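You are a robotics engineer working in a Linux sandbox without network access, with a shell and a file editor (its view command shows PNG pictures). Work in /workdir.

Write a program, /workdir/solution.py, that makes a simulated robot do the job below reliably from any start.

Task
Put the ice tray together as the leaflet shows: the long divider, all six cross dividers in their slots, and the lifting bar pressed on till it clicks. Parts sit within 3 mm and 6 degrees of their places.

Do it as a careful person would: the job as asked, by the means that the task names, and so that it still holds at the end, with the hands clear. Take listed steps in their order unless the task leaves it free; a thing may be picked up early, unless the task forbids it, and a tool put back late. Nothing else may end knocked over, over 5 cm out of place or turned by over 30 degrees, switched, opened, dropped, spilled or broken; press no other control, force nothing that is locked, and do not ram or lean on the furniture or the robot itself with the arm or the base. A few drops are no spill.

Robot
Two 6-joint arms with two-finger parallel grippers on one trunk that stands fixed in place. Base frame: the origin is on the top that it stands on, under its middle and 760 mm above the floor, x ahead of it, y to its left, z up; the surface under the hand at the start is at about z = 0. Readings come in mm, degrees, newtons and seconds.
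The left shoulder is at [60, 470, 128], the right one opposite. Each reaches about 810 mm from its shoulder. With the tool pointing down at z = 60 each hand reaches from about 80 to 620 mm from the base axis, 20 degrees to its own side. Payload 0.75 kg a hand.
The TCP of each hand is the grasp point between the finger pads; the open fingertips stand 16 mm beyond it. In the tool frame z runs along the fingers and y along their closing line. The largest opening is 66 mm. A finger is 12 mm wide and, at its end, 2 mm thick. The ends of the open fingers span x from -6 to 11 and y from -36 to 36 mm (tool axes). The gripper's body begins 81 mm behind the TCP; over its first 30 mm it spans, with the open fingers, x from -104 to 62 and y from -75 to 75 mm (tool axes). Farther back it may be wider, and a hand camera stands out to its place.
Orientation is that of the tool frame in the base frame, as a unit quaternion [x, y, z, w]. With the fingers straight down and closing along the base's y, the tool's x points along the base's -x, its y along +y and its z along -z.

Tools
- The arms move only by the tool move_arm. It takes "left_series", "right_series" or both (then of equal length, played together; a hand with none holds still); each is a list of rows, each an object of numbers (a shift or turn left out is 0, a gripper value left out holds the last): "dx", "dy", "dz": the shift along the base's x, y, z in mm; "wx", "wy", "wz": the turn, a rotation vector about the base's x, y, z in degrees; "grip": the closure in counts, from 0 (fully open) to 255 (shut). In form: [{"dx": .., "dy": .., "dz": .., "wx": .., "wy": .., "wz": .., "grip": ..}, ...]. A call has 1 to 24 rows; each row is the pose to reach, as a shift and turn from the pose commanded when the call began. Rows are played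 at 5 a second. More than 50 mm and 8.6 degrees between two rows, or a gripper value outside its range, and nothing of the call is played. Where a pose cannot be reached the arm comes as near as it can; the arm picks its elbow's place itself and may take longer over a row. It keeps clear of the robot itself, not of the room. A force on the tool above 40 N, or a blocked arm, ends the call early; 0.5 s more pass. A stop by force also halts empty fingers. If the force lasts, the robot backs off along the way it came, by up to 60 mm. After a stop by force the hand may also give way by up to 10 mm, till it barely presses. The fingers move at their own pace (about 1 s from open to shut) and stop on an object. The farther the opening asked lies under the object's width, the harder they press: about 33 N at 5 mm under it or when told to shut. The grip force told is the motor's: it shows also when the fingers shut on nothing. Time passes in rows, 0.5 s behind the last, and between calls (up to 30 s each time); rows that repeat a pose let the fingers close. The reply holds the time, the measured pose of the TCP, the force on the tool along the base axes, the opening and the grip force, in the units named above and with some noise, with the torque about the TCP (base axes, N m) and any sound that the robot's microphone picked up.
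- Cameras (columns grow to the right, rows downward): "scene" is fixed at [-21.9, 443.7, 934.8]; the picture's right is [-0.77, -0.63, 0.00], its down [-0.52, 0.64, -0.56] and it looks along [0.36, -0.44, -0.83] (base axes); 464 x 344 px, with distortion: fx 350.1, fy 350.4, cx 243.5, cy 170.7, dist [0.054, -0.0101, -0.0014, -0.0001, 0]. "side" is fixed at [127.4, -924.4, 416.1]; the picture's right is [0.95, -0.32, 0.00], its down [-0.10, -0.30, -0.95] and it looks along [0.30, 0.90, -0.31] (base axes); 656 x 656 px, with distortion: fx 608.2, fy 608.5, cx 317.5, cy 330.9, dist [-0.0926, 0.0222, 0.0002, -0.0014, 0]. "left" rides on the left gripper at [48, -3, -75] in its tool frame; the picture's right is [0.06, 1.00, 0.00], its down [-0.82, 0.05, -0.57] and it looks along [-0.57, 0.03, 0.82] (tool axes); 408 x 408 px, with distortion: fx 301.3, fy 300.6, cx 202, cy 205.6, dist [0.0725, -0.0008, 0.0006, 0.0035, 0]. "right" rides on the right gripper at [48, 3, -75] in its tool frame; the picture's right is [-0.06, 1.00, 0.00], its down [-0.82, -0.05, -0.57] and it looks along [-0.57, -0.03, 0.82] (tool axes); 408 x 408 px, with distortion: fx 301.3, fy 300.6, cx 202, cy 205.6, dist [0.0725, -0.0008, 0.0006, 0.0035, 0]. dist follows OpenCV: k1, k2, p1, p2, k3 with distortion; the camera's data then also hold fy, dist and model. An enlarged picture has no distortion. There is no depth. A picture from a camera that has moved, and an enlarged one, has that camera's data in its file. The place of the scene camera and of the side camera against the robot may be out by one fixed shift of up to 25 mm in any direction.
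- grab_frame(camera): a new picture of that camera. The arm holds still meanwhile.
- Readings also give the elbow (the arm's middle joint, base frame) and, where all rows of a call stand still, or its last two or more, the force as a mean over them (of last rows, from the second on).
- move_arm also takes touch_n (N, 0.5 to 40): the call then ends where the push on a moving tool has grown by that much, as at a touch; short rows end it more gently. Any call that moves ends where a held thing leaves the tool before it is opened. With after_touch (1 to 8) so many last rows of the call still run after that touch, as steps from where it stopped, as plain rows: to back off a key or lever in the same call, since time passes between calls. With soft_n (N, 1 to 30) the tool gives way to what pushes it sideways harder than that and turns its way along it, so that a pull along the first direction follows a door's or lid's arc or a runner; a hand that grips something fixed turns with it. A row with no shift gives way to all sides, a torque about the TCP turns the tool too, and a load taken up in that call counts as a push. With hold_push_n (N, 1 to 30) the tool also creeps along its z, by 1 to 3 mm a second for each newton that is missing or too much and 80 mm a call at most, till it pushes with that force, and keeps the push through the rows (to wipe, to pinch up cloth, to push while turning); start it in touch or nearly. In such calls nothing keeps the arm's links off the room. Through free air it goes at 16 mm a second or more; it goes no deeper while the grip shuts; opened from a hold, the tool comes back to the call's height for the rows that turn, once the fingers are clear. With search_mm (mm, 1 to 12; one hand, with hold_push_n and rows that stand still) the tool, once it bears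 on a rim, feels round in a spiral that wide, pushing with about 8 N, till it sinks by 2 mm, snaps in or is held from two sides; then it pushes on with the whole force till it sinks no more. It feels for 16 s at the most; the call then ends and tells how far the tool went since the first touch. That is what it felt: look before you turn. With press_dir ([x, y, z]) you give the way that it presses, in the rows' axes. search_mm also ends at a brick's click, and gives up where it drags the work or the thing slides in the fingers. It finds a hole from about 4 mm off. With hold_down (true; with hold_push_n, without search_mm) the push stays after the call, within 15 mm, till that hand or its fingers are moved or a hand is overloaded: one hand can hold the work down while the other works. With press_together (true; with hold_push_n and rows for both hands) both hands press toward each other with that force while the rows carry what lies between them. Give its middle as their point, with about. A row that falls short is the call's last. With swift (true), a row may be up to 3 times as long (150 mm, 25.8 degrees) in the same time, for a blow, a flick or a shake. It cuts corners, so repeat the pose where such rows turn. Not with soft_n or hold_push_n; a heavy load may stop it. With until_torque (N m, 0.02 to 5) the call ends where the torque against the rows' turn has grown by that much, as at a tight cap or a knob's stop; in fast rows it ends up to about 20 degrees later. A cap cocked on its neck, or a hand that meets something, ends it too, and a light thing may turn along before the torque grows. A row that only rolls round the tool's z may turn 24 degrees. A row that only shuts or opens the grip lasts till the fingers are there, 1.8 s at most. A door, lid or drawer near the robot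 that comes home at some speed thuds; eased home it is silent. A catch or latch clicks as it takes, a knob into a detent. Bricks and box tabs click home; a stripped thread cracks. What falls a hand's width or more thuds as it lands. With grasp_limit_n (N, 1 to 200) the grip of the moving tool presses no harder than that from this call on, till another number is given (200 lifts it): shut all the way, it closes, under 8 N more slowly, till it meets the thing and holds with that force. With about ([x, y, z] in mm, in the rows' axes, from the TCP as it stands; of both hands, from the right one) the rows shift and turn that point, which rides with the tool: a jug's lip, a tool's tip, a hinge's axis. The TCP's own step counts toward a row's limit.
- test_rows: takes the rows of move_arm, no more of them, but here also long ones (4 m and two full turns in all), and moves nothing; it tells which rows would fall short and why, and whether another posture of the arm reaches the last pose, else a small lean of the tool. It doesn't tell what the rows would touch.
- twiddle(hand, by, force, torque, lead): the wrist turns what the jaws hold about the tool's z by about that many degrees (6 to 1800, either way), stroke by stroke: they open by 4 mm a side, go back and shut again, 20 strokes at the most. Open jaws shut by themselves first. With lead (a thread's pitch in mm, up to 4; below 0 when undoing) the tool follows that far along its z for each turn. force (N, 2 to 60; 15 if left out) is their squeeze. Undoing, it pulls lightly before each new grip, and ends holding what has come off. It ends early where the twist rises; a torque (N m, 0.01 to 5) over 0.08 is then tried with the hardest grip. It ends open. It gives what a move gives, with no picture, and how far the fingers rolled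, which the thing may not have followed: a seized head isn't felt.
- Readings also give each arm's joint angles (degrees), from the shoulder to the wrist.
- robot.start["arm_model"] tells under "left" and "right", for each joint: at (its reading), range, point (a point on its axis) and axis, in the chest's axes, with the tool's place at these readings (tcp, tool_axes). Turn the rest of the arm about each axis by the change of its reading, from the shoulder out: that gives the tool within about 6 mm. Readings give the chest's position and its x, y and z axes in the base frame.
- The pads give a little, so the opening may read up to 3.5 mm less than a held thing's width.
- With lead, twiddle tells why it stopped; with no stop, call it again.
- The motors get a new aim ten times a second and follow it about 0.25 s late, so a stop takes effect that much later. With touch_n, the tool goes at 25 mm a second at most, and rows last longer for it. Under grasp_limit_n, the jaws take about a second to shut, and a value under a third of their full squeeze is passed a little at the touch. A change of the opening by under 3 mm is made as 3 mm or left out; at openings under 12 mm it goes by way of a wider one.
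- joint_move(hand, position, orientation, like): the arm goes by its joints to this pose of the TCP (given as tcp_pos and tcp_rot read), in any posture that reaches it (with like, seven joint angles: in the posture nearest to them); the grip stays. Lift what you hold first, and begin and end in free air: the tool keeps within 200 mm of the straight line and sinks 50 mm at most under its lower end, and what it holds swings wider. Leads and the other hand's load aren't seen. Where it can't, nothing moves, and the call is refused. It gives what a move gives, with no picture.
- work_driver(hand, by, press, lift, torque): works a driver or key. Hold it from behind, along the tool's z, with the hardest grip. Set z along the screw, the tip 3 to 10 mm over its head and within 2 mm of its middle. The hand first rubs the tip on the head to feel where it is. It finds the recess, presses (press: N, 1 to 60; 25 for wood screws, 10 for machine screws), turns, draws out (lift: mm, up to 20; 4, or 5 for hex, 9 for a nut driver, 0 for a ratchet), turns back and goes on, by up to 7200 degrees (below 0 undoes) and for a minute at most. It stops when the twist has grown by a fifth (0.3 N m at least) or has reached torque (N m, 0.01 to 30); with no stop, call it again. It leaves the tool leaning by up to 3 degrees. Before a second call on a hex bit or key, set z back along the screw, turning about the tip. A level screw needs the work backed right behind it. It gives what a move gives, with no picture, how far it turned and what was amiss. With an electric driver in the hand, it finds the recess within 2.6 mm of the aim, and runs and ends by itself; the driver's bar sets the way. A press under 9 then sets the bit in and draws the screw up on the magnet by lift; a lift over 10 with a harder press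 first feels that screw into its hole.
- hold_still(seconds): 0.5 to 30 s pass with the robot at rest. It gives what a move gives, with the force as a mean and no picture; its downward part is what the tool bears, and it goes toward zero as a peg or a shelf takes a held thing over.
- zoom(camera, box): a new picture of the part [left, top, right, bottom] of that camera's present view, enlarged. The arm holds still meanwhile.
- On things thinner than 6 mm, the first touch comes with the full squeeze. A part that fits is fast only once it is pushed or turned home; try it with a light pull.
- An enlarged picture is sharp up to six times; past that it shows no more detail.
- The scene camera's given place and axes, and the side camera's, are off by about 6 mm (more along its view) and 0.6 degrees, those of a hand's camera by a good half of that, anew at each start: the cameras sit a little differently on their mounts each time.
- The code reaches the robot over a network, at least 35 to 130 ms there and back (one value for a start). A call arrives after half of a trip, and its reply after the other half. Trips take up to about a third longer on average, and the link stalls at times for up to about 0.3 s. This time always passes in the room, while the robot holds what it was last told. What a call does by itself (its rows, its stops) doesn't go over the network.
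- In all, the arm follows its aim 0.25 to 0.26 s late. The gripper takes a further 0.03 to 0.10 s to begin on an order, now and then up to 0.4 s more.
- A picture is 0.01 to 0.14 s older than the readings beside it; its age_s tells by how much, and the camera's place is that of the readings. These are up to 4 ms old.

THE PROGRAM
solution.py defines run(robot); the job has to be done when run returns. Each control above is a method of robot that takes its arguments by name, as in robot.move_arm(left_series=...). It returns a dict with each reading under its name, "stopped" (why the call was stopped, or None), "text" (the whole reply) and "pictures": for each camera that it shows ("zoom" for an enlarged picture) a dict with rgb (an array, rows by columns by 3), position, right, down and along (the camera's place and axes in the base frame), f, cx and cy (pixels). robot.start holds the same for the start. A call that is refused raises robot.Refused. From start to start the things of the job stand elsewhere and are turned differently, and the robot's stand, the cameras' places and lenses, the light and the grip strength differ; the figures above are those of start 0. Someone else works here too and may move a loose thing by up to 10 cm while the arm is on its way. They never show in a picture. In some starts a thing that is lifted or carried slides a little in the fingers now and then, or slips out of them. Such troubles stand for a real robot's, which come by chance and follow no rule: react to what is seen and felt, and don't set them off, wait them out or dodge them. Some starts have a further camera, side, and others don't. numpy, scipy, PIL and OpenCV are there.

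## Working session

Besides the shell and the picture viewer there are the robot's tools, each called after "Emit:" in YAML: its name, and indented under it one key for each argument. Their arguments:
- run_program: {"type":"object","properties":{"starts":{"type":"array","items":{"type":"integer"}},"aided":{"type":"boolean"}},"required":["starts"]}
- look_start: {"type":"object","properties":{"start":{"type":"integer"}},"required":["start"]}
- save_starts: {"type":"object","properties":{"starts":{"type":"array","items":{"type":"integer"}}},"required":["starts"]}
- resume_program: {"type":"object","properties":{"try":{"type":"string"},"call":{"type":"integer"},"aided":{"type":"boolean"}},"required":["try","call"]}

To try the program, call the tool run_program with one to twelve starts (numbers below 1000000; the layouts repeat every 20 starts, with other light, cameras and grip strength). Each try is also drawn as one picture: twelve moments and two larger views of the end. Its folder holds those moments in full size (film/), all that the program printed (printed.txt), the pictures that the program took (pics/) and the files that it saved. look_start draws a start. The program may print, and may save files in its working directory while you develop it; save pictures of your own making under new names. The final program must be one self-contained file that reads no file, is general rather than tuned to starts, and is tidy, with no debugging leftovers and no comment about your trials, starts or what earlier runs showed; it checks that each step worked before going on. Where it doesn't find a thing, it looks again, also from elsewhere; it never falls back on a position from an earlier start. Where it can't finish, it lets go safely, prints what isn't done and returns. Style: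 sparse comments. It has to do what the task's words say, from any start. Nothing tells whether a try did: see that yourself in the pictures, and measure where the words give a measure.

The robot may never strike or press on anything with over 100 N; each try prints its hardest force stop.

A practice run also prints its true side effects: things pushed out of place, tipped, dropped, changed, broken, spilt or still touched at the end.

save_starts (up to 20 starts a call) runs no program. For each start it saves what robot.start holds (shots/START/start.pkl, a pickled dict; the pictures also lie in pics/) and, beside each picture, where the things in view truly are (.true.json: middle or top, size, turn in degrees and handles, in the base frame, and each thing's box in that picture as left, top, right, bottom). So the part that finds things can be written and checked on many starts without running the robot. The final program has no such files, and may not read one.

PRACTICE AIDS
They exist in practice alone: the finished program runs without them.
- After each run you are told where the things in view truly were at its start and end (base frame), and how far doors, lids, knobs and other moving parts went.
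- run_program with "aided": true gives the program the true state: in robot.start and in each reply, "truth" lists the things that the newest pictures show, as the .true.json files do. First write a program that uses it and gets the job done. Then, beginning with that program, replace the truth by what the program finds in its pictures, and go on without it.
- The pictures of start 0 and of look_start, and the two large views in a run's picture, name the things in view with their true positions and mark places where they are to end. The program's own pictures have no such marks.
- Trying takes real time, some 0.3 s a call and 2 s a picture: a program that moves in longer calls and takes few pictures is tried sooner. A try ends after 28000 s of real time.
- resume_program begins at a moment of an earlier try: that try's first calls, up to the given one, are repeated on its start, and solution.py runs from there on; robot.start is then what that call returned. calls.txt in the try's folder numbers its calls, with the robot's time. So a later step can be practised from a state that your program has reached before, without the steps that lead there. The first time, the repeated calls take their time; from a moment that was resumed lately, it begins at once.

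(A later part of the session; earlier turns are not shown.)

View /workdir/runs/053_start206/film.png

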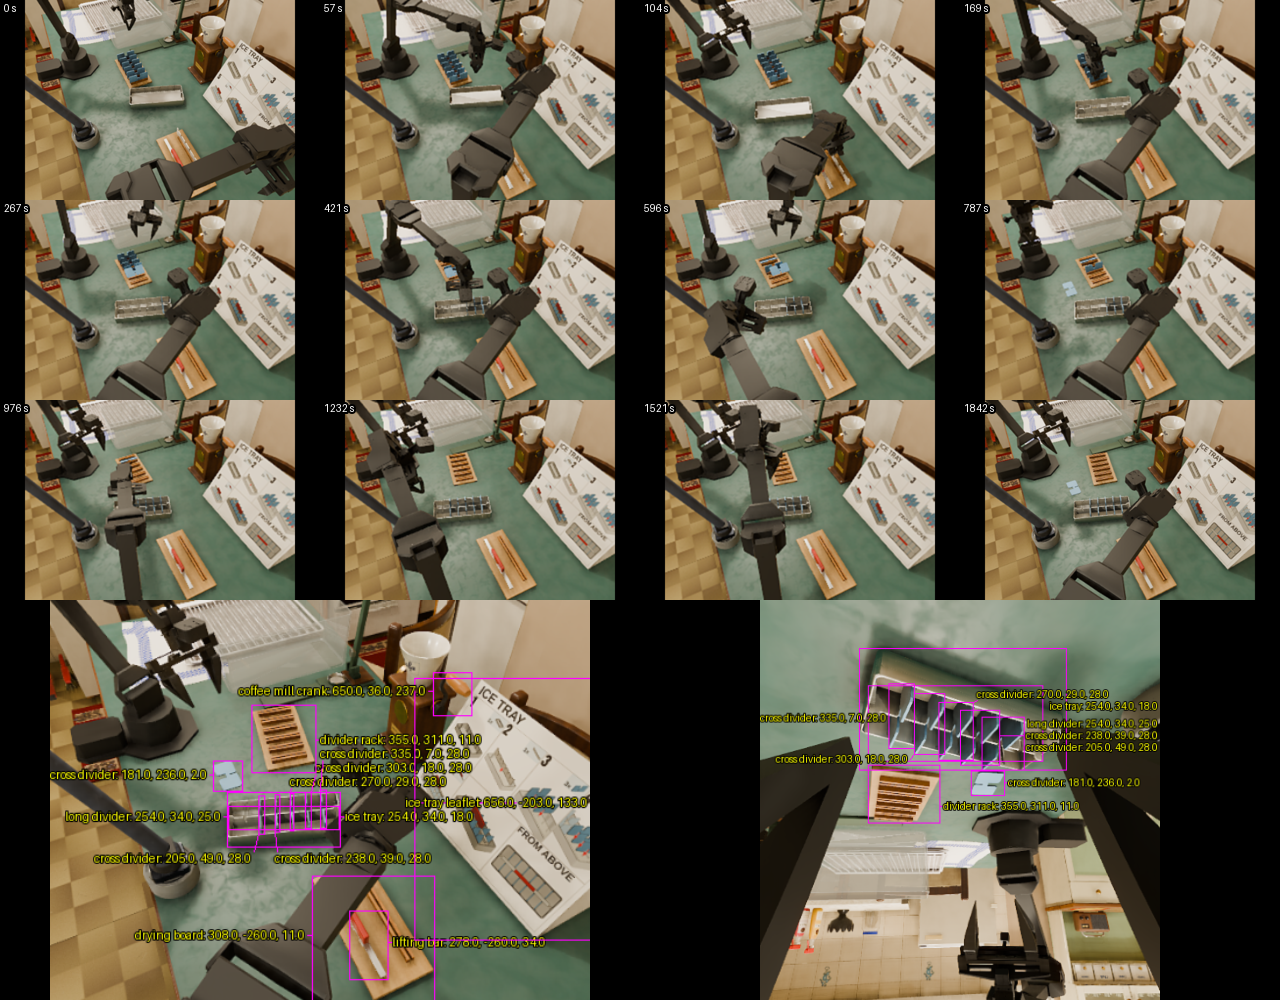

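```bash
cd /workdir && cat src/f_scene.py
```

```text
# ---------------------------------------------------------------- the things

TURNED = flat(0, 0, 180)
PAD = 3.2  # the middle of the finger pads lies this far along the tool's x
TIP = 16.0
WORK_AREA = np.array([(90, 470), (-480, 400)])  # in x and y


def corners(T, low, high):
    return apply(T, np.stack(np.meshgrid(*zip(low, high)), -1).reshape(-1, 3))


def hull(tool, *gaps):
    """Points on the gripper's body and on its fingers at these openings."""
    points = [corners(tool, (-104, -75, -111), (62, 75, -81))]
    for z, gap in itertools.product((TIP - 3, 8, 0, -10, -25, -40), gaps):
        wide, thick = 5 + 0.225 * (TIP - z), 1.8 + 0.325 * (TIP - z)
        across = np.outer([1, -1], [gap / 2, gap / 2 + thick]).ravel()
        points.append(apply(tool, list(itertools.product(PAD + np.linspace(-wide, wide, 5), across, [z]))))
    return np.vstack(points)


class Thing(Node):
    """Something on the table, with its size and the patch of colour that it shows from above."""

    def __init__(self, name, shape, size, colour, patch):
        super().__init__(shape=shape, name=name)
        self.size, self.colour, self.patch, self.lost = np.array(size, float), colour, patch, False

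    def outline(self):
        return corners(self.world(), self.size * [-0.5, -0.5, 0], self.size * [0.5, 0.5, 1])

    def middle(self, T=None):
        return apply(self.world() if T is None else T, Z * self.size[2] / 2)

    def covers(self, point):
        return np.all(np.abs(apply(inv(self.world()), point))[:2] < self.size[:2] / 2)

    def gap(self, points):
        return (np.abs(apply(inv(self.world()), points) - Z * self.size[2] / 2) - self.size / 2).max(1).min()


class Part(Thing):
    """A piece to be fitted.

    It is carried by its faces, at x = hold with the fingertips at z = tip; lying flat, it is taken
    by its edges at one of the pairs (x, height) in edges. It meets the tray entry above its place.
    """

    def __init__(self, name, shape, size, colour, patch, hold, tip, edges, entry):
        super().__init__(name, shape, size, colour, patch)
        self.hold, self.tip, self.edges, self.entry = hold, tip, edges, entry
        self.flip = pose(Z * edges[0][1], rot(X * 180))
        self.place, self.home, self.grasp, self.tried = np.eye(4), None, None, []

    def face_grasps(self, side=1, cost=0):
        G = pose((PAD - side * self.hold, 0, self.tip + TIP), DOWN)
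        return [Grasp(turn @ G, self.size[1], self.size[2] - self.tip, cost) for turn in (np.eye(4), TURNED)]

    def inverted(self, grasp):
        return Grasp(self.flip @ grasp.T, grasp.width, grasp.depth, 10)

    def edge_grasps(self):
        half, grasps = self.size[1] / 2, []
        for rank, (x, height) in enumerate(self.edges):
            for a, b, c in itertools.product((1, -1), repeat=3):
                R = np.array([np.cross(b * Z, c * Y), b * Z, c * Y]).T
                tip = np.array([a * x, c * min(half, 3), height / 2])
                G = pose(tip - R @ (PAD, 0, TIP), R)
                grasps += [Grasp(G, height, half + min(half, 3), rank + cost, play) for cost, play in ((5, 13), (8, 7))]
        return grasps

    def grasps(self):
        upright = self.face_grasps()
        return upright + self.face_grasps(-1, 3) + self.edge_grasps() + list(map(self.inverted, upright))


class Grasp:
    """The tool's pose in a part's frame, the width between the fingers and how deep they reach."""

    def __init__(self, T, width, depth, cost, play=13):
        self.T, self.width, self.depth, self.cost, self.opening = T, width, depth, cost, width + play
        self.upside_down, self.by_edges, closing = T[2, 2] > 0.5, abs(T[2, 1]) > 0.5, np.abs(T[:3, 1])
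        self.free = np.r_[1 - closing, closing]  # the ways in which the part can slide between the pads


class Scene:
    """What stands on the table, and the ways of looking at it."""

    def __init__(self, robot):
        self.belief = Belief()
        self.arms = self.left, self.right = [Arm(robot, side, self.belief) for side in ("left", "right")]
        self.left.partner, self.right.partner = self.right, self.left
        self.tray = Thing("tray", tray_shape(), (246, 102, 36), PALE, (243, 99, 34))
        self.rack = Thing("rack", rack_shape(), (240, 120, 22), WOOD, (240, 120, 10))
        self.board = Thing("board", board_shape(), (260, 120, 22), WOOD, (260, 120, 10))
        self.fixtures = [self.board, self.rack, self.tray]
        self.long = Part("long divider", long_shape(), (239, 3, 42), PALE, (239, 34, 10), 0, 17,
                         [(34, 34), (68, 34), (99, 34), (115, 42)], 32)
        self.crosses = [Part(f"cross divider {k + 1}", cross_shape(), (95, 3, 47.7), BLUE, (95, 44, 15),
                             19.2, 25.7, [(33, 47.7)], 34) for k in range(6)]
        self.bar = Part("lifting bar", bar_shape(), (216, 12, 36), RED, (86, 20, 20), 0, 19,
                        [(34, 36), (58, 10), (78, 10), (100, 10)], 20)
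        self.parts = [self.long] + self.crosses + [self.bar]
        self.long.parent, self.long.T = self.board, flat(0, 30, 0, 10)
        for cross, x in zip(self.crosses, RACK_SLOTS):
            cross.parent, cross.T = self.rack, flat(x, 0, 90, 10)
        for part in self.parts[:-1]:
            part.home = part.parent, part.T
        self.bar.depth_error = 5.0

    def held(self, arm):
        return next((part for part in self.parts if part.parent is arm.tool), None)

    def load(self, thing):
        """A thing and the parts that stand in it."""
        return [thing] + [part for part in self.parts if part.parent is thing]

    def marks(self, thing):
        """What a thing is known by; parts in the rack or the board may lean, and are left out."""
        return self.load(thing) if thing is self.tray else [thing]

    def obstacles(self, part):
        return [b for b in self.belief.scene if b is not part and isinstance(b, Thing)]

    def leeway(self, part, points):
        """How far these points keep from the table and from all things but this part."""
        return min(clearance(points, self.obstacles(part)), points[:, 2].min())

    def show(self, things, present=True):
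        self.belief.scene = [b for b in self.belief.scene if b not in things] + things * present

    def lose(self, part):
        """Marks a part as to be looked for, near where it was last."""
        part.attach(None)
        part.lost = True
        self.show([part], False)

    def see(self, view, thing):
        """Updates the tray, the rack or the board from a picture."""
        before = thing.outline()
        self.belief.doubt(thing, [0.5, 0.5, 0, 0, 0, 0.2])
        seen = self.belief.measure(view, thing, self.marks(thing), np.array([10, 10, 0, 0, 0, 4]))
        # after a long shift, its row of slots may have been matched one off
        thing.lost |= norm(thing.outline() - before, axis=1).max() > 15
        return seen and not thing.lost

    def see_nearest(self, view, point):
        """Steadies the camera's pose by the nearest known thing; gives that thing if it was seen."""
        thing = min((t for t in self.fixtures if t in self.belief.scene), key=lambda t: norm(t.middle() - point))
        return thing if self.see(view, thing) else None

    def snapshot(self, arm, part, point):
        """A picture of where a part may lie, tied to a thing in it so that it stays good when the hand moves on."""
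        view = arm.look()
        anchor = self.see_nearest(view, np.r_[point[:2], 0])
        view.camera = Node(view.camera.world())
        view.camera.attach(anchor)
        for finger in arm.fingers:
            view.blank(apply(finger.world(), finger.shape.points))
        if part is self.long:
            for k, (length, rim) in enumerate([(123, 49.6), (51, 121.8)] * 2):
                wall = corners(flat(0, 0, 90 * k), (-length, rim - 5, 0), (length, rim + 3, 38))
                view.blank(apply(self.tray.world(), wall))
        if part in self.crosses:  # the edges of the fitted parts would pass for its own
            for thing in self.load(self.tray):
                view.blank_edges(Sight(view, thing, self.obstacles(part), 2000))
        return view

    def free_arm(self, point):
        arm = self.left if point[1] > 0 else self.right
        return arm.partner if self.held(arm) else arm

    def overviews(self, first):
        """Brings a free hand over the point first, from two sides, and then over the whole work area."""
        spots = sorted(([290, y] for y in (-300, -150, 0, 150, 300)), key=lambda p: norm(p - first[:2]))
        for point, azimuth in [(first, 0), (first, 40)] + [(spot, 0) for spot in spots]:
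            arm = self.free_arm(point)
            for turn, slope in itertools.product((0, 35, 70), (20, 38)):
                place = arm.viewpoint((point[0], point[1], 0), 420, azimuth + turn * arm.inward, slope, 20)
                if arm.has_room(place):
                    arm.go(place)
                    arm.open(66)
                    yield arm, point
                    break

    def area(self, point, reach=190):
        return np.clip(np.add.outer(point[:2], [-reach, reach]), WORK_AREA[:, :1], WORK_AREA[:, 1:]).ravel()

    def find(self, thing, first):
        """Looks for the tray, the rack or the board."""
        belief, last, known = self.belief, thing.T, thing in self.belief.scene
        bodies, found = self.marks(thing) if known else self.load(thing), [(0.0, last)]
        for arm, point in self.overviews(first):
            view, hands = arm.look(), self.left.bodies + self.right.bodies
            for guess in view.rectangles(view.colours[thing.colour], thing.patch, self.area(point), hands):
                turns = sorted((guess, guess @ TURNED), key=lambda T: -T[:3, 0] @ last[:3, 0])
                for thing.T in turns if thing is self.board and not known else turns[:1]:
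                    belief.reset(thing, [7, 7, 0.3, 0.05, 0.05, 3])
                    found.append(belief.match([view], thing, bodies, tries=2) + (thing.T,))
                quality, *best = max(found, key=lambda f: f[0])
                if quality > 0.72:
                    thing.T, thing.lost = best[2], False
                    belief.accept(*best[:2])
                    return self.show(self.load(thing))
            thing.T = last
        quality, T, *_ = max(found, key=lambda f: f[0])
        if quality < 0.55:
            raise Trouble(f"the {thing.name} is not to be seen")
        thing.T, thing.lost = flat(T[0, 3], T[1, 3], heading(T[:3, 0])), False
        self.show(self.load(thing))

    def patches(self, view, part, point):
        """Where a part may lie, going by its colour; in a tray of the same colour, going by edges."""
        masks = [b for b in self.belief.scene if getattr(b, "colour", part.colour) == part.colour]
        masks += [self.bar] * (part is self.long and self.bar in self.belief.scene)
        searches = [(view.colours[part.colour], part.patch, self.area(point), masks)]
        if part is self.long and norm(self.tray.middle()[:2] - point[:2]) < 150:
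            edges = np.float32(view.distances(part.colour).min(0) < 5)
            searches.insert(0, (edges, (*part.patch[:2], 25), self.area(self.tray.middle(), 60), []))
        return [raised(T, search[1][2]) for search in searches for T in view.rectangles(*search, 2)]

    def guesses(self, part):
        """Gives poses to try for a loose part, with their spread and the quality that will do."""
        first, patches = part.middle(), []
        slots = [holder.world() @ T for holder, T in [(self.tray, part.place)] + [part.home] * bool(part.home)]
        guesses = [([raised(T, z) for z in (0, 12, 26)], [4, 0.7, 4, 3, 5, 1], 0.6)
                   for T in slots if norm(T[:2, 3] - first[:2]) < 70]
        for arm, point in self.overviews(first):
            view = self.snapshot(arm, part, point)
            for patch in self.patches(view, part, point):
                if all(norm(patch[:2, 3] - p[:2, 3]) > 15 or abs(patch[:2, 0] @ p[:2, 1]) > 0.17 for p in patches):
                    patches.append(patch)
                    poses = [patch @ pose(R=rot(X * roll)) @ pose(-Z * 0.55 * part.size[2])
                             for roll in (0, 70, -70, 110, -110)]
                    guesses.append((poses, [6, 7, 7, 10, 8, 3], 0.65 if part is self.bar else 0.75))
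            while guesses:
                yield arm, view, *guesses.pop(0)

    def locate(self, part):
        """Looks for a loose part: in its holder, in its slot, or lying anywhere."""
        if part.home and not part.grasp:
            part.parent, part.T = part.home
        self.lose(part)
        found = [(0.0, part.T)]
        for arm, view, poses, sigma, enough in self.guesses(part):
            quality, T = self.inspect(arm, part, poses, sigma, view)
            confirmed = any(min(q, quality) > 0.52 and norm(part.middle(T) - part.middle(U)) < 8 for q, U in found)
            found.append((quality, T))
            if quality >= enough or (confirmed and part is self.bar):
                break
        quality, T = max(found, key=lambda f: f[0])
        if quality < 0.45:
            raise Trouble(f"the {part.name} is not to be seen")
        part.T, part.lost = T, False
        self.belief.reset(part, [2, 2, 2, 3, 1.5, 1])
        self.show([part])

    def inspect(self, arm, part, poses, sigma, overview):
        """Tries these poses of the part on two close pictures; gives the best quality and pose."""
        centre, places, views = part.middle(poses[0]), {}, [overview]
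        arm = self.free_arm(centre) if abs(centre[1]) > 100 else arm
        for turn in range(0, 360, 15):
            place = arm.viewpoint(centre, 290, heading(poses[0][:3, 0]) + turn, 36, 24)
            q, inside = arm.tool.reach(place), np.all(back(place, 40)[:2, 3] < WORK_AREA[:, 1])
            if inside and arm.has_room(place) and abs(q[5]) < 135 and q[2] < 140:
                places[turn] = place
        askew = 50 if part is self.long else 25
        pair = max(itertools.combinations(places, 2), default=places,
                   key=lambda p: min(abs(wrap(p[0] - p[1])), 110) - sum(abs(abs(wrap(a, 180)) - askew) for a in p) / 2.5)
        for turn in pair:
            arm.go(places[turn])
            views.append(self.snapshot(arm, part, centre))
        for view in views:
            view.camera.attach(None)
        return self.best_pose(part, poses, sigma, views)

    def rate(self, part, T, sigma, views):
        """Fits the part to the pictures from this pose; gives how likely the result is, and the result."""
        last, part.T, scene, qualities = part.T, T, self.obstacles(part) + [part], []
        self.belief.reset(part, sigma)
        T = self.belief.match(views, part, [part], tries=2, scene=scene)[1]
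        for view in views:  # each picture's place is a little off
            part.T = T
            qualities.append(Fit([view], part, [part], scene, np.diag([2.5] * 3 + [0.25] * 3)).refine((2, 1.5, 1, 0.7)))
        part.T = last
        rivals = [c for c in self.crosses if c is not part and part in self.crosses]
        twin = any(norm(c.middle() - part.middle(T)) < 8 for c in rivals)
        sunk = -self.leeway(part, apply(T, part.shape.points[::5]))
        return sum(qualities) / 3 - 0.45 * ramp(sunk, 2.5, 5) - twin, T

    def best_pose(self, part, poses, sigma, views):
        found = [self.rate(part, T, sigma, views) for T in poses]
        # a part looks much the same upside down, or shifted along its length
        for change in (part.flip, pose(X * part.size[0] / 7), pose(-X * part.size[0] / 7), part.flip):
            quality, T = max(found, key=lambda f: f[0])
            if 0.3 < quality < 0.93:
                found.append(self.rate(part, T @ change, [5, 2, 3, 5, 2, 2], views))
        log("inspect", [round(float(f[0]), 2) for f in found], *[(T[:3, 3], T[:3, 2] * 10) for _, T in [max(found, key=lambda f: f[0])]])
        return max(found, key=lambda f: f[0])

    def tray_outline(self):
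        return corners(self.tray.world(), (-130, -55, 0), (130, 55, 60))

    def watch_from(self, arm):
        """Sets a hand where its camera sees the tray askew, clear of the other hand."""
        T, sign = self.tray.world(), arm.inward
        azimuths = sorted(sign * np.arange(45, 101, 5),
                          key=lambda a: abs(a - 70 * sign) / 200 - abs(np.sin(2 * RAD * (a - heading(T[:3, 0])))))
        places = [arm.viewpoint(apply(T, (0, 0, 35)), 390, azimuth, 53, 21) for azimuth in azimuths]
        places = [place for place in places if arm.tool.reach(place) is not None]
        if not places:
            raise Trouble("there is no place to watch the tray from")
        if norm(untwist(inv(arm.tool.T) @ places[0])) > 35:
            arm.go(places[0])
        if arm.gap < 60 and not self.held(arm):
            arm.open(66)

    def check_tray(self, arm):
        """Makes sure where the tray stands."""
        self.watch_from(arm)
        if not self.see(arm.look(self.tray_outline()), self.tray):
            self.watch_from(arm.partner)
            self.find(self.tray, self.tray.middle())
            self.watch_from(arm)
            self.see(arm.look(self.tray_outline()), self.tray)

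    def survey(self):
        for arm in self.arms:
            arm.resume()
            self.belief.measure(arm.look(), arm.jaws, arm.fingers)
        self.find(self.board, np.array([280, -310]))
        self.find(self.rack, np.array([280, 270]))
        self.find(self.tray, np.array([300, 0]))
        self.bar.T = self.board.world()
        self.locate(self.bar)
```

```bash
cd /workdir && grep -n '^\[\(64[4-9]\|65[0-9]\|66[0-9]\|67[0-2]\) ' runs/053_start206/log.txt | cut -c1-200; cat mz.py; ls runs/053_start206/pics | sed -n '1,3p;$p'; sed -n '644,660p' runs/053_start206/calls.txt | cut -c1-160
```

```text
991:[644 1187.7] m0 creep left [ 0.1 -0.6 -0.6 -0.9 -0.2  0.2]
992:[644 1187.7] m484 L cross di q=0.95 d=[ 0.3  0.3  0.2  0.5 -0.3 -0.5] s=[2.2 2.3 0.4 3.4 0.4 1.9] t=0.2
993:[644 1187.7] in hand [ 0.3 -3.2  0.1  0.5 -0.2 -0.4]
994:[644 1187.7] m485 L rack     q=0.92 d=[-0.8  0.6 -0.3  0.3 -0.1  0.2] s=[1.  1.2 0.8 0.2 0.1 0.3] t=0.2
995:[644 1187.7] m486 L rack     Wq=0.45 d=[  3.7 -12.2 -18.7 -14.3   3.8   1. ] s=[0.3 0.2 0.4 0.1 0.1 0.1] t=0.4
996:[644 1187.7] > hand_over cross divider 1
997:[646 1193.4] m0 creep left [-0.  -0.5 -0.  -1.   0.3  0.1]
998:[646 1193.4] m487 L cross di q=0.87 d=[ 0.1  0.1  0.   0.2 -0.1  0.2] s=[1.6 1.6 0.2 0.3 0.2 1.6] t=0.3
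999:[646 1193.4] in hand [ 0.4 -3.1  0.2  0.6 -0.3 -0.2]
1000:[649 1199.0] m0 creep right [-0.2  0.3 -0.4  0.3 -0.3 -0.7]
1001:[649 1199.0] m488 R cross di q=0.49 d=[-9.7  0.3 -3.9  1.3 -0.3  0.9] s=[4.9 4.9 4.  0.6 0.7 0.7] t=0.4
1002:[649 1199.0] m489 R cross di Wq=0.48 d=[-8.4  1.1 -3.1  2.4 -6.3  0.9] s=[4.9 4.9 4.  0.6 0.7 0.7] t=0.4
1003:[649 1199.0] TROUBLE the cross divider 1 is not where it was
1004:[649 1199.0] > withdraw
1005:[650 1200.9] distance right 26 26
1006:[652 1206.0] > recover 
1007:[653 1206.0] m0 creep right [ 0.  -0.  -0.5  0.2 -0.6 -0.1]
1008:[653 1206.0] m490 R tray     q=0.45 d=[0.6 2.  5.3 0.1 0.6 0.6] s=[5.9 4.4 5.4 0.6 0.6 0.7] t=1.8
1009:[653 1206.0] m491 R tray     Wq=0.44 d=[0.5 2.1 5.2 0.1 0.6 0.7] s=[5.9 4.4 5.4 0.6 0.6 0.7] t=2.1
1010:[654 1213.3] > find tray 
1011:[657 1217.6] m0 creep right [-0.  -0.1 -0.3  0.6 -0.2 -0.1]
1012:[657 1217.6] m492 R tray     q=0.12 d=[-30.6 -46.3 -18.9  -1.    2.4   0.5] s=[ 9.  10.1  7.2  0.6  0.8  3.1] t=1.7
1013:[657 1217.6] m493 R tray     q=0.36 d=[15.9  0.7  1.6  0.2 -0.6  5.7] s=[9.7 9.  6.6 0.8 0.6 3.1] t=1.2
1014:[657 1217.6] m494 R tray     q=0.26 d=[ 18.2 -24.  -15.9  -2.   -0.8  -1.3] s=[10.3  9.   7.6  0.8  0.6  3.1] t=1.2
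1015:[660 1224.9] m0 creep right [ 0.1  0.  -0.4 -0.2 -1.2  0.5]
1016:[660 1224.9] m495 R tray     q=0.08 d=[-17.2 -38.1   8.8  -1.    1.3   4. ] s=[ 9.8 12.3  9.8  0.5  1.   3.1] t=1.5
1017:[660 1224.9] m496 R tray     q=0.04 d=[ 15.6  19.9 -10.5   0.5   0.8   6.3] s=[ 9.6 12.   9.3  0.5  1.   3.1] t=1.4
1018:[660 1224.9] m497 R tray     q=0.04 d=[-5.3 13.   3.9  0.8  0.4  2.3] s=[ 9.5 10.1  6.4  0.8  0.7  3.1] t=1.1
1019:[663 1232.5] m0 creep right [-0.4  0.1 -0.2  0.2 -0.5 -0.2]
1020:[663 1232.5] m498 R tray     q=0.08 d=[ -6.2 -34.8   2.3  -1.   -0.1   4.5] s=[ 9.6 11.   7.6  0.7  1.   3.1] t=2.0
1021:[663 1232.5] m499 R tray     q=0.07 d=[-31.  -49.4  -6.9  -2.1   1.7  -3.3] s=[ 9.6 11.2  8.   0.7  1.   3.1] t=1.6
1022:[663 1232.5] m500 R tray     q=0.10 d=[-15.7 -46.3 -10.5  -1.3   2.2  -3.5] s=[ 9.6 10.8  7.2  0.7  1.   3.1] t=1.5
1023:[666 1240.8] m0 creep right [ 0.2 -0.1 -0.4  0.1 -0.4 -0.2]
1024:[666 1240.8] m501 R tray     q=0.09 d=[ 57.  -26.8 -28.1  -3.1  -3.3   0.2] s=[11.8 10.1  9.5  1.   0.8  3.1] t=1.5
1025:[666 1240.8] m502 R tray     q=0.03 d=[ 33.8  45.9 -10.4   1.6  -1.8  -0.2] s=[ 9.9 11.8  9.2  0.7  1.1  3.1] t=1.7
1026:[666 1240.8] m503 R tray     q=0.18 d=[ 53.6 -35.2 -18.9  -2.8  -2.3   4.9] s=[11.7  9.9  9.   1.1  0.7  3.1] t=1.1
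1027:[669 1248.8] m0 creep right [-0.1 -0.2 -0.3  0.1 -0.9 -0. ]
1028:[669 1248.8] m504 R tray     q=0.05 d=[-8.7 20.8 11.7  1.1  1.9  2.5] s=[10.7 10.9  7.1  0.7  1.1  3.2] t=1.5
1029:[669 1248.8] m505 R tray     q=0.06 d=[-3.2 12.6  4.8  0.2  0.4 -2.9] s=[10.7 11.1  7.6  0.7  1.2  3.2] t=1.4
1030:[669 1248.8] m506 R tray     q=0.06 d=[ 3.2 -0.4 -3.1  0.  -0.   0.9] s=[10.8 10.8  7.1  0.7  1.2  3.2] t=1.2
1031:[672 1256.1] m0 creep right [-0.1 -0.2 -0.1  0.3 -0.8 -0.5]
1032:[672 1256.1] m507 R tray     q=0.02 d=[ 5.8 -0.1  5.9 -0.1 -0.8  0.2] s=[10.8 10.7  6.8  0.7  1.2  3.2] t=1.4
1033:[672 1256.1] m508 R tray     q=0.01 d=[-0.1  2.1  0.5  0.1  0.2  2. ] s=[10.6 10.6  6.3  0.8  1.1  3.2] t=1.4
1034:[672 1256.1] m509 R tray     q=0.01 d=[ 3.3 35.4  2.6  1.6  0.2 -0.8] s=[10.4 10.6  5.8  0.9  1.   3.2] t=1.3
1035:[672 1256.1] TROUBLE the tray is not to be seen
1036:[672 1256.1] > withdraw
import cv2,glob,numpy as np,json,os,sys
d='/workdir/runs/'+sys.argv[1]; a,b=int(sys.argv[2]),int(sys.argv[3]); n=int(sys.argv[4]) if len(sys.argv)>4 else 4
L=[l.split() for l in open(d+'/calls.txt')]
zs=[int(l[0]) for l in L if l[3]=='zoom']
fs=sorted(glob.glob(d+'/pics/*_zoom.png'),key=lambda f:int(os.path.basename(f).split('_')[0]))
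m=dict(zip(zs,fs)); ims=[]
for c in [c for c in zs if a<=c<=b]:
    f=m[c]; im=cv2.resize(cv2.imread(f),(360,360)); j=json.load(open(f[:-4]+'.json'))
    cv2.putText(im,str(c)+' '+str(np.round(j['position']).astype(int).tolist())+str(np.round(j['along'],2).tolist()),(4,16),0,0.45,(0,255,255),1); ims.append(im)
while len(ims)%n: ims.append(np.zeros_like(ims[0]))
cv2.imwrite('/tmp/m.png',np.vstack([np.hstack(ims[k:k+n]) for k in range(0,len(ims),n)]))
000_left.json
000_left.png
000_right.json
940_zoom.png
644 1187.8 s zoom
645 1193.4 s move_arm
646 1193.4 s zoom
647 1194.9 s move_arm
648 1199.0 s move_arm
649 1199.0 s zoom
650 1200.9 s move_arm
651 1205.0 s move_arm
652 1206.0 s move_arm
653 1206.0 s zoom
654 1213.3 s move_arm
655 1216.8 s move_arm
656 1217.6 s move_arm
657 1217.7 s zoom
658 1224.1 s move_arm
659 1224.9 s move_arm
660 1225.0 s zoom
```

```bash
cd /workdir && cat src/d_belief.py src/e_arm.py
```

```text
# ---------------------------------------------------------------- belief

class Belief:
    """A Kalman filter over the poses of the things, the camera mounts and the joints' offsets."""

    def __init__(self):
        self.nodes, self.covariance, self.scene = [], np.zeros((0, 0)), []

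    def block(self, node):
        if node not in self.nodes:
            self.nodes.append(node)
            self.covariance = np.pad(self.covariance, (0, 6))
        k = 6 * self.nodes.index(node)
        return slice(k, k + 6)

    def doubt(self, node, sigma):
        k = self.block(node)
        self.covariance[k, k] += np.diag(np.square(sigma))

    def reset(self, node, sigma):
        k = self.block(node)
        self.covariance[k], self.covariance[:, k] = 0, 0
        self.doubt(node, sigma)

    def relation(self, node, other):
        """How nudges of all nodes move the one node against the other."""
        signs = [int(node.rides_on(n)) - int(other.rides_on(n)) for n in self.nodes]
        return np.hstack([sign * n.motion(node.world()) if sign else np.zeros((6, 6))
                          for sign, n in zip(signs, self.nodes)])

    def spread(self, node, other):
        H = self.relation(node, other)
        return H @ self.covariance @ H.T

    def match(self, views, node, bodies, good=0.8, tries=3, slack=0.0, scene=None):
        """The best fit of the bodies in the pictures: its quality, the node's pose and the fit."""
        spread = 2 * self.spread(node, views[0].camera) + np.diag(np.square(np.array([1, 1, 1, .3, .3, .3]) + slack))
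        scene = list(dict.fromkeys((scene or self.scene) + bodies))
        prior, best = node.T, (-1.0, node.T, None)
        for seed in range(tries + 1):
            fit = Fit(views, node, bodies, scene, spread)
            if seed:
                fit.search(seed)
            quality, away = fit.refine(), fit.offset()
            quality -= 0.004 * min(away @ fit.firmness @ away, 100)
            if quality > best[0]:
                best = quality, node.T, fit
            node.T = prior
            if seed and best[0] > good:
                break
        return best

    def accept(self, T, fit, vague=0.0):
        """Takes a fit in as a measurement of its node against the camera."""
        node, view = fit.node, fit.views[0]
        noise = np.linalg.inv(fit.information + 1e-4 * np.eye(6))
        seen = untwist(inv(node.T) @ T) + noise @ fit.pull
        ray = np.r_[apply(inv(node.world()), view.eye()), 0, 0, 0]
        ray = 0.002 * ray + node.depth_error * unit(ray)
        noise = noise + np.diag(np.array([0.15, 0.15, 0.15, 0.1, 0.1, 0.1]) + vague) ** 2 + np.outer(ray, ray)
        H = self.relation(node, view.camera)
        gain = np.linalg.solve(H @ self.covariance @ H.T + noise, H @ self.covariance).T
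        for n, step in zip(self.nodes, (gain @ seen).reshape(-1, 6)):
            n.nudge(step)
        rest = np.eye(len(gain)) - gain @ H
        self.covariance = rest @ self.covariance @ rest.T + gain @ noise @ gain.T

    def measure(self, view, node, bodies=None, slack=None, vague=0.0):
        """Updates the node from a picture; slack is how far it may have been shifted unnoticed."""
        bodies = bodies or [node]
        best = self.match([view], node, bodies, 0.8 if len(bodies) > 1 else 0.87)
        if best[0] < 0.62 and slack is not None:
            wider = self.match([view], node, bodies, tries=5, slack=slack)
            if wider[0] > max(0.6, best[0] + 0.1):
                best = wider
                self.doubt(node, slack)
        if best[0] >= 0.5:
            self.accept(*best[1:], vague)
        return best[0] >= 0.5
# ---------------------------------------------------------------- arms

JOINTS = [0, 1, 3, 4, 5, 6]
KEYS = ("dx", "dy", "dz", "wx", "wy", "wz")


class Trouble(Exception):
    pass


class Knock(Trouble):
    pass


class Chain(Node):
    """An arm's joints; as a node it stands at the tool, and a nudge changes the joints' offsets."""

    def __init__(self, model, chest):
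        super().__init__()
        self.home = np.array(model["at"])[JOINTS]
        self.limits = np.array(model["range"])[JOINTS]
        self.points = np.array(model["point"])[JOINTS] + chest
        self.axes = unit(np.array(model["axis"])[JOINTS])
        u, _, vt = np.linalg.svd(np.array(model["tool_axes"]).T)
        self.rest = pose(np.array(model["tcp"]) + chest, u @ vt)
        self.q, self.offsets = self.home.copy(), np.zeros(6)

    def links(self, q):
        """The tool's pose, and a point and the axis of each joint."""
        R, p, points, axes = np.eye(3), np.zeros(3), [], []
        for point, axis, angle in zip(self.points, self.axes, q - self.home):
            points.append(R @ point + p)
            axes.append(R @ axis)
            R = R @ rot(axis * angle)
            p = points[-1] - R @ point
        return pose(p, R) @ self.rest, np.array(points), np.array(axes)

    def forward(self, q):
        return self.links(q)[0]

    def jacobian(self, q):
        T, points, axes = self.links(q)
        return T, np.vstack([np.cross(axes, T[:3, 3] - points).T * RAD, axes.T])

    def solve(self, T, q):
        q = np.array(q, float)
        for _ in range(40):
            now, J = self.jacobian(q)
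            error = np.r_[T[:3, 3] - now[:3, 3], rotvec(T[:3, :3] @ now[:3, :3].T)]
            if np.abs(error).max() < 0.01:
                return q
            step = np.linalg.solve(J.T @ J + 1e-4 * np.eye(6), J.T @ error)
            q += step * min(1.0, 25 / np.abs(step).max())
        return None

    def reach(self, T, margin=5.0):
        """The readings at which the tool truly has this pose, elbow up; None if they are out of range."""
        wrist = apply(T @ inv(self.rest), self.points[4]) - self.points[0]
        turn = wrap(heading(wrist) - heading(self.points[4] - self.points[0]))
        q = np.array([self.home[0] + turn * self.axes[0, 2], 0, 90, 0, 80, 0])
        q[5] = heading(self.forward(q)[:3, :3].T @ T[:3, 0]) * np.sign(self.axes[5] @ self.rest[:3, 2])
        q = self.solve(T, q)
        if q is None or norm(wrist[:2]) < 130:
            return None
        q = wrap(q - self.offsets)
        return q if self.allows(q, margin) else None

    def allows(self, q, margin):
        inside = np.all(q >= self.limits[:, 0] + margin) and np.all(q <= self.limits[:, 1] - margin)
        return inside and min(q[2], q[4]) > 8 + margin

    def motion(self, frame):
        T, J = self.jacobian(self.q + self.offsets)
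        return adjoint(inv(frame) @ pose(T[:3, 3])) @ J

    def nudge(self, step):
        self.offsets = self.offsets + step
        self.T = self.forward(self.q + self.offsets)


class Arm:
    """Moves by the joints, each commanded past its goal by what its friction holds back."""
    LAG = np.array([[-0.17, -1.8, -0.9, -0.15, -0.25, -0.2], [0.17, -0.3, 0.0, 0.15, 0.3, 0.2]])
    STILL = np.array([0.07, 0.1, 0.15, 0.2, 0.2, 0.25])

    def __init__(self, robot, side, belief):
        self.robot, self.side, self.belief = robot, side, belief
        self.tool = Chain(robot.start["arm_model"][side], np.array(robot.start["chest position"]))
        self.jaws = Node(parent=self.tool)
        self.fingers = [Node(parent=self.jaws, shape=finger_shape(k)) for k in (1, -1)]
        self.bodies = self.fingers + [Node(parent=self.tool, shape=palm_shape())]
        self.read(robot.start)
        self.lens = robot.start["pictures"][side]
        self.mount = inv(self.tool.T) @ camera_pose(self.lens)
        self.camera = Node(self.mount, self.tool)
        self.command, self.in_step, self.lags, self.heard = self.tool.q.copy(), False, [], ""
        self.partner, self.offering, self.inward = None, False, 1 if side == "right" else -1
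        self.aside = self.tool.reach(pose(self.tool.points[0] * [1, 1, 0] + (220, 0, 280), DOWN))
        belief.scene += self.bodies
        belief.reset(self.tool, [1.3, 1.0, 1.3, 2.5, 2.5, 3.0])
        belief.reset(self.camera, [3, 3, 3, 0.35, 0.35, 0.35])

    def track(self, T, near):
        """Takes in the tool's pose as the motors tell it, with the joints at about these angles."""
        tool, q = self.tool, self.tool.solve(T, near)
        q = near if q is None or np.abs(q - near).max() > 3 else q
        travel = np.abs(q - tool.q).max()
        tool.q = q
        tool.nudge(0)
        if travel > 0.4:
            self.belief.doubt(tool, [min(0.25, 0.03 + 0.005 * travel)] * 6)

    def read(self, reply):
        side = self.side
        self.track(pose(reply[side + "_tcp_pos"], Rotation.from_quat(reply[side + "_tcp_rot"]).as_matrix()),
                   np.array(reply[side + "_joint angles"])[JOINTS])
        self.gap, self.force = reply[side + "_finger_gap"], np.array(reply[side + "_contact_force"])
        for finger, k in zip(self.fingers, (1, -1)):
            finger.T = pose(Y * k * self.gap / 2)

    def lag(self, q):
        """Command minus reading for each joint near q, when it has run down and when it has run up."""
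        total, weight = 0.02 * self.LAG, np.full((2, 6), 0.02)
        for age, (at, way, lag) in enumerate(self.lags[::-1]):
            w = np.array([way < 0, way > 0]) * np.exp(-0.5 * (norm((at - q)[1:3]) / 12) ** 2) * 0.97 ** age
            total, weight = total + w * lag, weight + w
        return total / weight

    def play(self, commands, grip=None):
        """Runs through these joint commands."""
        path = [self.command]
        for q in commands:
            step = untwist(inv(self.tool.forward(path[-1])) @ self.tool.forward(q))
            path += list(np.linspace(path[-1], q, 2 + int(max(norm(step[:3]) / 45, norm(step[3:]) / 7.8)))[1:])
        for k in range(1, len(path), 24):
            start, rows = self.tool.forward(self.command), []
            for T in map(self.tool.forward, path[k:k + 24]):
                step = np.r_[T[:3, 3] - start[:3, 3], rotvec(T[:3, :3] @ start[:3, :3].T)]
                rows.append(dict(zip(KEYS, map(float, step)), **({} if grip is None else {"grip": grip})))
            self.command = path[k:k + 24][-1]
            self.check(self.robot.move_arm(**{self.side + "_series": rows}))

    def check(self, reply):
        self.read(reply)
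        self.in_step &= not reply["stopped"]
        self.heard += str(reply.get("heard", ""))
        if reply["stopped"]:
            self.command = self.tool.q + self.lag(self.tool.q).mean(0)
            if "left the tool" in reply["stopped"]:
                raise Trouble(f"the part slipped out of the {self.side} hand")
            raise Knock(f"the {self.side} arm was {reply['stopped']}")

    def resume(self):
        """In free air: makes the command known again after a stop."""
        if not self.in_step:
            T, self.in_step = self.tool.forward(self.command), True
            self.check(self.robot.joint_move(hand=self.side, position=T[:3, 3].tolist(),
                                             orientation=Rotation.from_matrix(T[:3, :3]).as_quat().tolist(),
                                             like=np.insert(self.command, 2, 0).tolist()))

    def line(self, goal, speed):
        """Readings along a straight way of the tool, eased at both ends."""
        tool, start = self.tool, self.tool.q
        first, last = tool.forward(start)[:3, 3], tool.forward(goal)[:3, 3]
        poses = [tool.forward(q) for q in np.linspace(start, goal, 9)]
        turn = 8 * max(norm(untwist(inv(a) @ b)[3:]) for a, b in zip(poses, poses[1:]))
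        count = 1 + int(max(norm(last - first) / (0.2 * speed), turn / 7.5))
        times = np.arange(count + 1) / count
        if count > 3:
            times = np.r_[0, 0.35 / count, times[1:-1], 1 - 0.35 / count, 1]
        plain = start + np.outer(times, goal - start)
        path = [tool.solve(pose(first + (last - first) * t, tool.forward(q)[:3, :3]), q) for t, q in zip(times, plain)]
        return np.array(path) if all(q is not None and tool.allows(q, 1.0) for q in path) else plain

    def follow(self, path, free=True):
        path, self.offering = np.array(path), False
        moving = np.ptp(path, axis=0) > self.STILL
        path[:, ~moving] = path[0, ~moving]
        ways = np.sign(np.diff(path, axis=0))
        lags = np.array([self.lag(q) for q in path])
        commands = path + lags.mean(1) + np.vstack([ways[:1], ways]) * (lags[:, 1] - lags[:, 0]) / 2
        self.play(commands)
        if free and norm(self.tool.forward(self.tool.q)[:3, 3] - self.tool.forward(path[-1])[:3, 3]) > 30:
            self.command, self.in_step = self.tool.q + self.lag(self.tool.q).mean(0), False
            raise Trouble(f"the {self.side} arm fell short")
        if free and norm(self.force) > 24:
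            raise Trouble(f"the {self.side} hand met something")
        if free and self.in_step and norm(self.force) < 15:
            way = ways[-1]
            origin = np.where(way > 0, path.min(0), path.max(0))
            moved = (self.tool.q - origin) * way > 2 * self.STILL
            stuck = ~moved & ((path[-1] - origin) * way > 4 * self.STILL)
            self.lags.append((self.tool.q, way * (moved | stuck), self.command - self.tool.q + 0.3 * way * stuck))

    def angles(self, T):
        q = self.tool.reach(T, 2.0)
        if q is None:
            raise Trouble(f"the {self.side} arm cannot reach its next pose")
        return q

    def balls(self, q):
        """Centres and radii of balls that enclose the arm at these readings."""
        T, points, _ = self.tool.links(q)
        hand = apply(T, [(0, 0, -150), (-15, 0, -100), (0, 0, -45), (0, 0, 0)])
        return np.vstack([*np.linspace(points[[1, 2]], points[[2, 4]], 5), hand]), np.r_[[55] * 10, 70, 95, 60, 40]

    def distance(self, q, partner_q):
        """How far the two arms keep from each other; height counts for less, so that they do not cross."""
        (a, ra), (b, rb) = self.balls(q), self.partner.balls(partner_q)
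        return (norm((a[:, None] - b) * [1, 1, 0.6], axis=2) - ra[:, None] - rb).min()

    def passes(self, path):
        distances = [self.distance(q, self.partner.tool.q) for q in path]
        log("distance", self.side, round(distances[0]), round(min(distances)), quiet=min(distances) > 40)
        return min(distances) > min(0, distances[0] - 5)

    def has_room(self, T):
        """Whether the tool can take this pose, if need be with the other arm standing aside."""
        q = self.tool.reach(T)
        return q is not None and self.distance(q, self.partner.aside) > 20

    def stand_aside(self):
        path = self.line(self.aside, 160)
        if self.tool.T[2, 3] > 100 and self.passes(path):
            log("stand aside", self.side)
            self.follow(path)

    def go(self, T, speed=160.0, free=True):
        """Moves in a straight line; in free air the other arm makes way, unless it holds a part out to this one."""
        path = self.line(self.angles(T), speed)
        if free and not self.partner.offering and not self.passes(path):
            self.partner.stand_aside()
            if not self.passes(path):
                raise Trouble("the arms are in each other's way")
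        self.follow(path, free)

    def retreat(self, T):
        """Draws back to T, or up by the shoulder where T is out of reach."""
        q = self.tool.reach(T, 2.0)
        self.follow(self.line(self.tool.q - [0, 12, 0, 0, 0, 0] if q is None else q, 60), free=False)

    def wiggle(self, first, last, radius, turns):
        """Circles on its way from one pose to another, so that an edge finds its slot."""
        path = [self.tool.q]
        for t in np.linspace(0, 1, 6 * turns + 1)[1:]:
            offset = rot(Z * 360 * turns * t) @ X * radius * min(1, 5 * t, 5 * (1 - t))
            path.append(self.angles(pose(offset) @ first @ twist(t * untwist(inv(first) @ last))))
        self.follow(path, free=False)

    def settle(self, T, tolerance=1.2, rounds=5):
        """Goes to T in free air and corrects by the readings."""
        for _ in range(rounds):
            self.go(T, 60)
            error = self.tool.T[:3, 3] - T[:3, 3]
            if norm(error * [1, 1, 0.5]) < tolerance and norm(untwist(inv(T) @ self.tool.T)[3:]) < 0.8:
                break

    def sink(self, T, touch):
        """Goes the last of the way to T in short steps; with touch, on till the fingertips bear on something."""
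        for distance in (6, 4, 2, 0) + (-1.5, -3) * touch:
            self.go(back(T, distance), 60, free=False)
            log("sink", distance, untwist(inv(T) @ self.tool.T)[:3], self.force)
            if norm(self.force) > 17:
                self.go(back(self.tool.T, 0.5), 60, free=False)
                break
            if distance <= 0 and self.force @ T[:3, 2] < -6:
                break
        if norm(self.tool.T[:3, 3] - T[:3, 3]) > 6:
            raise Trouble(f"the {self.side} hand met something")

    def feel(self):
        """Rocks the joints a little to learn their friction here."""
        q = self.tool.q
        if not any(norm((at - q)[1:3]) < 10 and way[1] < 0 and way[2] for at, way, _ in self.lags):
            for k in (1, 0):
                self.follow(self.line(q + k * np.array([1, -3, -2.5, 1.5, 2, 1.5]), 60))

    def open(self, width):
        self.play([self.command], grip=int(np.clip(round((66.1 - width) / 0.26), 0, 255)))

    def shut(self, width):
        """Grips a thing of this width."""
        self.play([self.command], grip=255)
        self.play([self.command] * 2)
        log("gap", self.gap, width)
        if not max(1.0, width - 3.5) < self.gap < width + 2.5:
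            raise Trouble(f"the {self.side} hand did not get the grip it meant")

    def look(self, points=None):
        """A picture from the hand's camera, enlarged on these points."""
        height, width = self.lens["rgb"].shape[:2]
        box = [0, 0, width, height]
        if points is not None:
            P = apply(inv(self.camera.world()), points)
            uv = P[:, :2] / np.maximum(P[:, 2:], 1) * self.lens["f"] + [self.lens["cx"], self.lens["cy"]]
            side = int(np.clip(np.ptp(uv, axis=0).max() * 1.1 + 14, 80, min(width, height)))
            corner = np.clip((uv.min(0) + uv.max(0) - side) / 2, 0, [width - side, height - side]).astype(int)
            box = [int(v) for v in (*corner, *(corner + side))]
        reply = self.robot.zoom(camera=self.side, box=box)
        self.heard += str(reply.get("heard", ""))
        picture = reply["pictures"]["zoom"]
        log("m0 creep", self.side, untwist(inv(self.tool.forward(self.tool.q)) @ camera_pose(picture) @ inv(self.mount)) * [1, 1, 1, 10, 10, 10])
        self.track(camera_pose(picture) @ inv(self.mount), self.tool.q)  # a resting arm creeps
        return View(picture, self.camera)

    def viewpoint(self, target, distance, azimuth, slope, off=18):
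        """The tool's pose for looking at target along this azimuth, slope degrees from straight down."""
        R = rot(Z * azimuth) @ rot(Y * (off - slope)) @ DOWN
        back = rot(Z * azimuth) @ rot(-Y * slope) @ Z
        return pose(np.asarray(target) + distance * back - R @ self.camera.T[:3, 3], R)
```

```bash
cd /workdir && python3 mz.py 053_start206 640 680 4; grep -n ' R ' runs/053_start206/log.txt | awk -F'[][ ]+' '$2>500 && $2<655' | cut -c1-170; grep -n 'offsets' runs/053_start206/log.txt
```

```text
805:[524 936.6] m387 R cross di q=0.54 d=[-8.5  5.5 -5.8  2.3 -0.7  1.5] s=[4.7 4.1 3.9 0.6 0.7 0.7] t=0.3
806:[524 936.6] m388 R cross di Wq=0.58 d=[-7.2  5.8 -9.6  2.5 -7.7  1.3] s=[4.7 4.1 3.9 0.6 0.7 0.7] t=0.5
808:[526 939.7] m389 R cross di q=0.67 d=[ 3.7  1.  -0.8  1.   0.6  0.2] s=[3.3 0.9 3.1 0.2 0.7 0.2] t=0.4
810:[528 941.2] m390 R cross di q=0.70 d=[-0.4  1.2 -7.   0.8 -0.6 -0.2] s=[2.8 0.4 3.  0.1 0.7 0.1] t=0.4
815:[537 953.7] m391 R cross di q=0.78 d=[-3.6  1.8 -7.9  1.7  1.2 -0.1] s=[2.2 0.4 3.1 0.4 1.9 0.4] t=0.4
821:[541 959.6] m393 R tray     q=0.65 d=[-2.   4.7  8.4  2.3  0.8 -0.5] s=[3.8 2.7 3.5 0.5 0.4 0.5] t=1.2
823:[541 959.6] m395 R cross di q=0.69 d=[1.4 0.2 0.6 0.9 0.1 0.3] s=[0.8 0.2 0.7 0.1 0.3 0.1] t=0.3
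830:[547 966.8] m398 R tray     q=0.67 d=[-0.3  0.4  0.4  0.6  0.2 -0.2] s=[0.9 0.8 0.7 0.2 0.1 0.3] t=1.3
832:[547 966.8] m400 R cross di q=0.70 d=[ 0.1  0.2  0.2  0.9 -0.1  0.2] s=[0.6 0.2 0.6 0.1 0.2 0.1] t=0.3
837:[551 977.0] m402 R tray     q=0.55 d=[-0.8  0.2 -0.1  0.2  0.2 -0.4] s=[0.7 0.7 0.6 0.1 0.1 0.2] t=1.2
838:[551 977.0] m403 R tray     Wq=0.59 d=[-0.8  0.2 -0.1  0.1  0.2 -0.4] s=[0.7 0.7 0.6 0.1 0.1 0.2] t=1.9
840:[551 977.0] m405 R cross di q=0.71 d=[ 0.3  0.2 -0.4  0.7 -0.3  0.1] s=[0.6 0.2 0.5 0.1 0.2 0.1] t=0.2
845:[554 984.4] m407 R tray     q=0.71 d=[ 0.1  0.3 -0.2  0.8  0.2 -0.4] s=[0.7 0.7 0.5 0.1 0.1 0.2] t=1.1
847:[554 984.4] m409 R cross di q=0.75 d=[ 0.6  0.2 -1.5  0.6  0.3 -0.1] s=[0.6 0.2 0.6 0.1 0.3 0.1] t=0.3
854:[559 991.6] m412 R tray     q=0.67 d=[-2.  -1.1 -0.6 -0.4  0.5  0.1] s=[1.2 1.1 1.1 0.2 0.1 0.3] t=1.1
855:[559 991.6] m413 R cross di q=0.50 d=[ 0.7  0.1  1.8 -0.1  0.2  0. ] s=[0.5 0.4 0.6 0.2 0.2 0.2] t=0.2
1001:[649 1199.0] m488 R cross di q=0.49 d=[-9.7  0.3 -3.9  1.3 -0.3  0.9] s=[4.9 4.9 4.  0.6 0.7 0.7] t=0.4
1002:[649 1199.0] m489 R cross di Wq=0.48 d=[-8.4  1.1 -3.1  2.4 -6.3  0.9] s=[4.9 4.9 4.  0.6 0.7 0.7] t=0.4
1008:[653 1206.0] m490 R tray     q=0.45 d=[0.6 2.  5.3 0.1 0.6 0.6] s=[5.9 4.4 5.4 0.6 0.6 0.7] t=1.8
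1009:[653 1206.0] m491 R tray     Wq=0.44 d=[0.5 2.1 5.2 0.1 0.6 0.7] s=[5.9 4.4 5.4 0.6 0.6 0.7] t=2.1
1346:[884 1842.3] left offsets [ 1.5 -0.3  0.5 -3.1  0.4 -2.3]
1347:[884 1842.3] right offsets [-0.6  0.9 -1.4  1.2  3.4  1.3]
```

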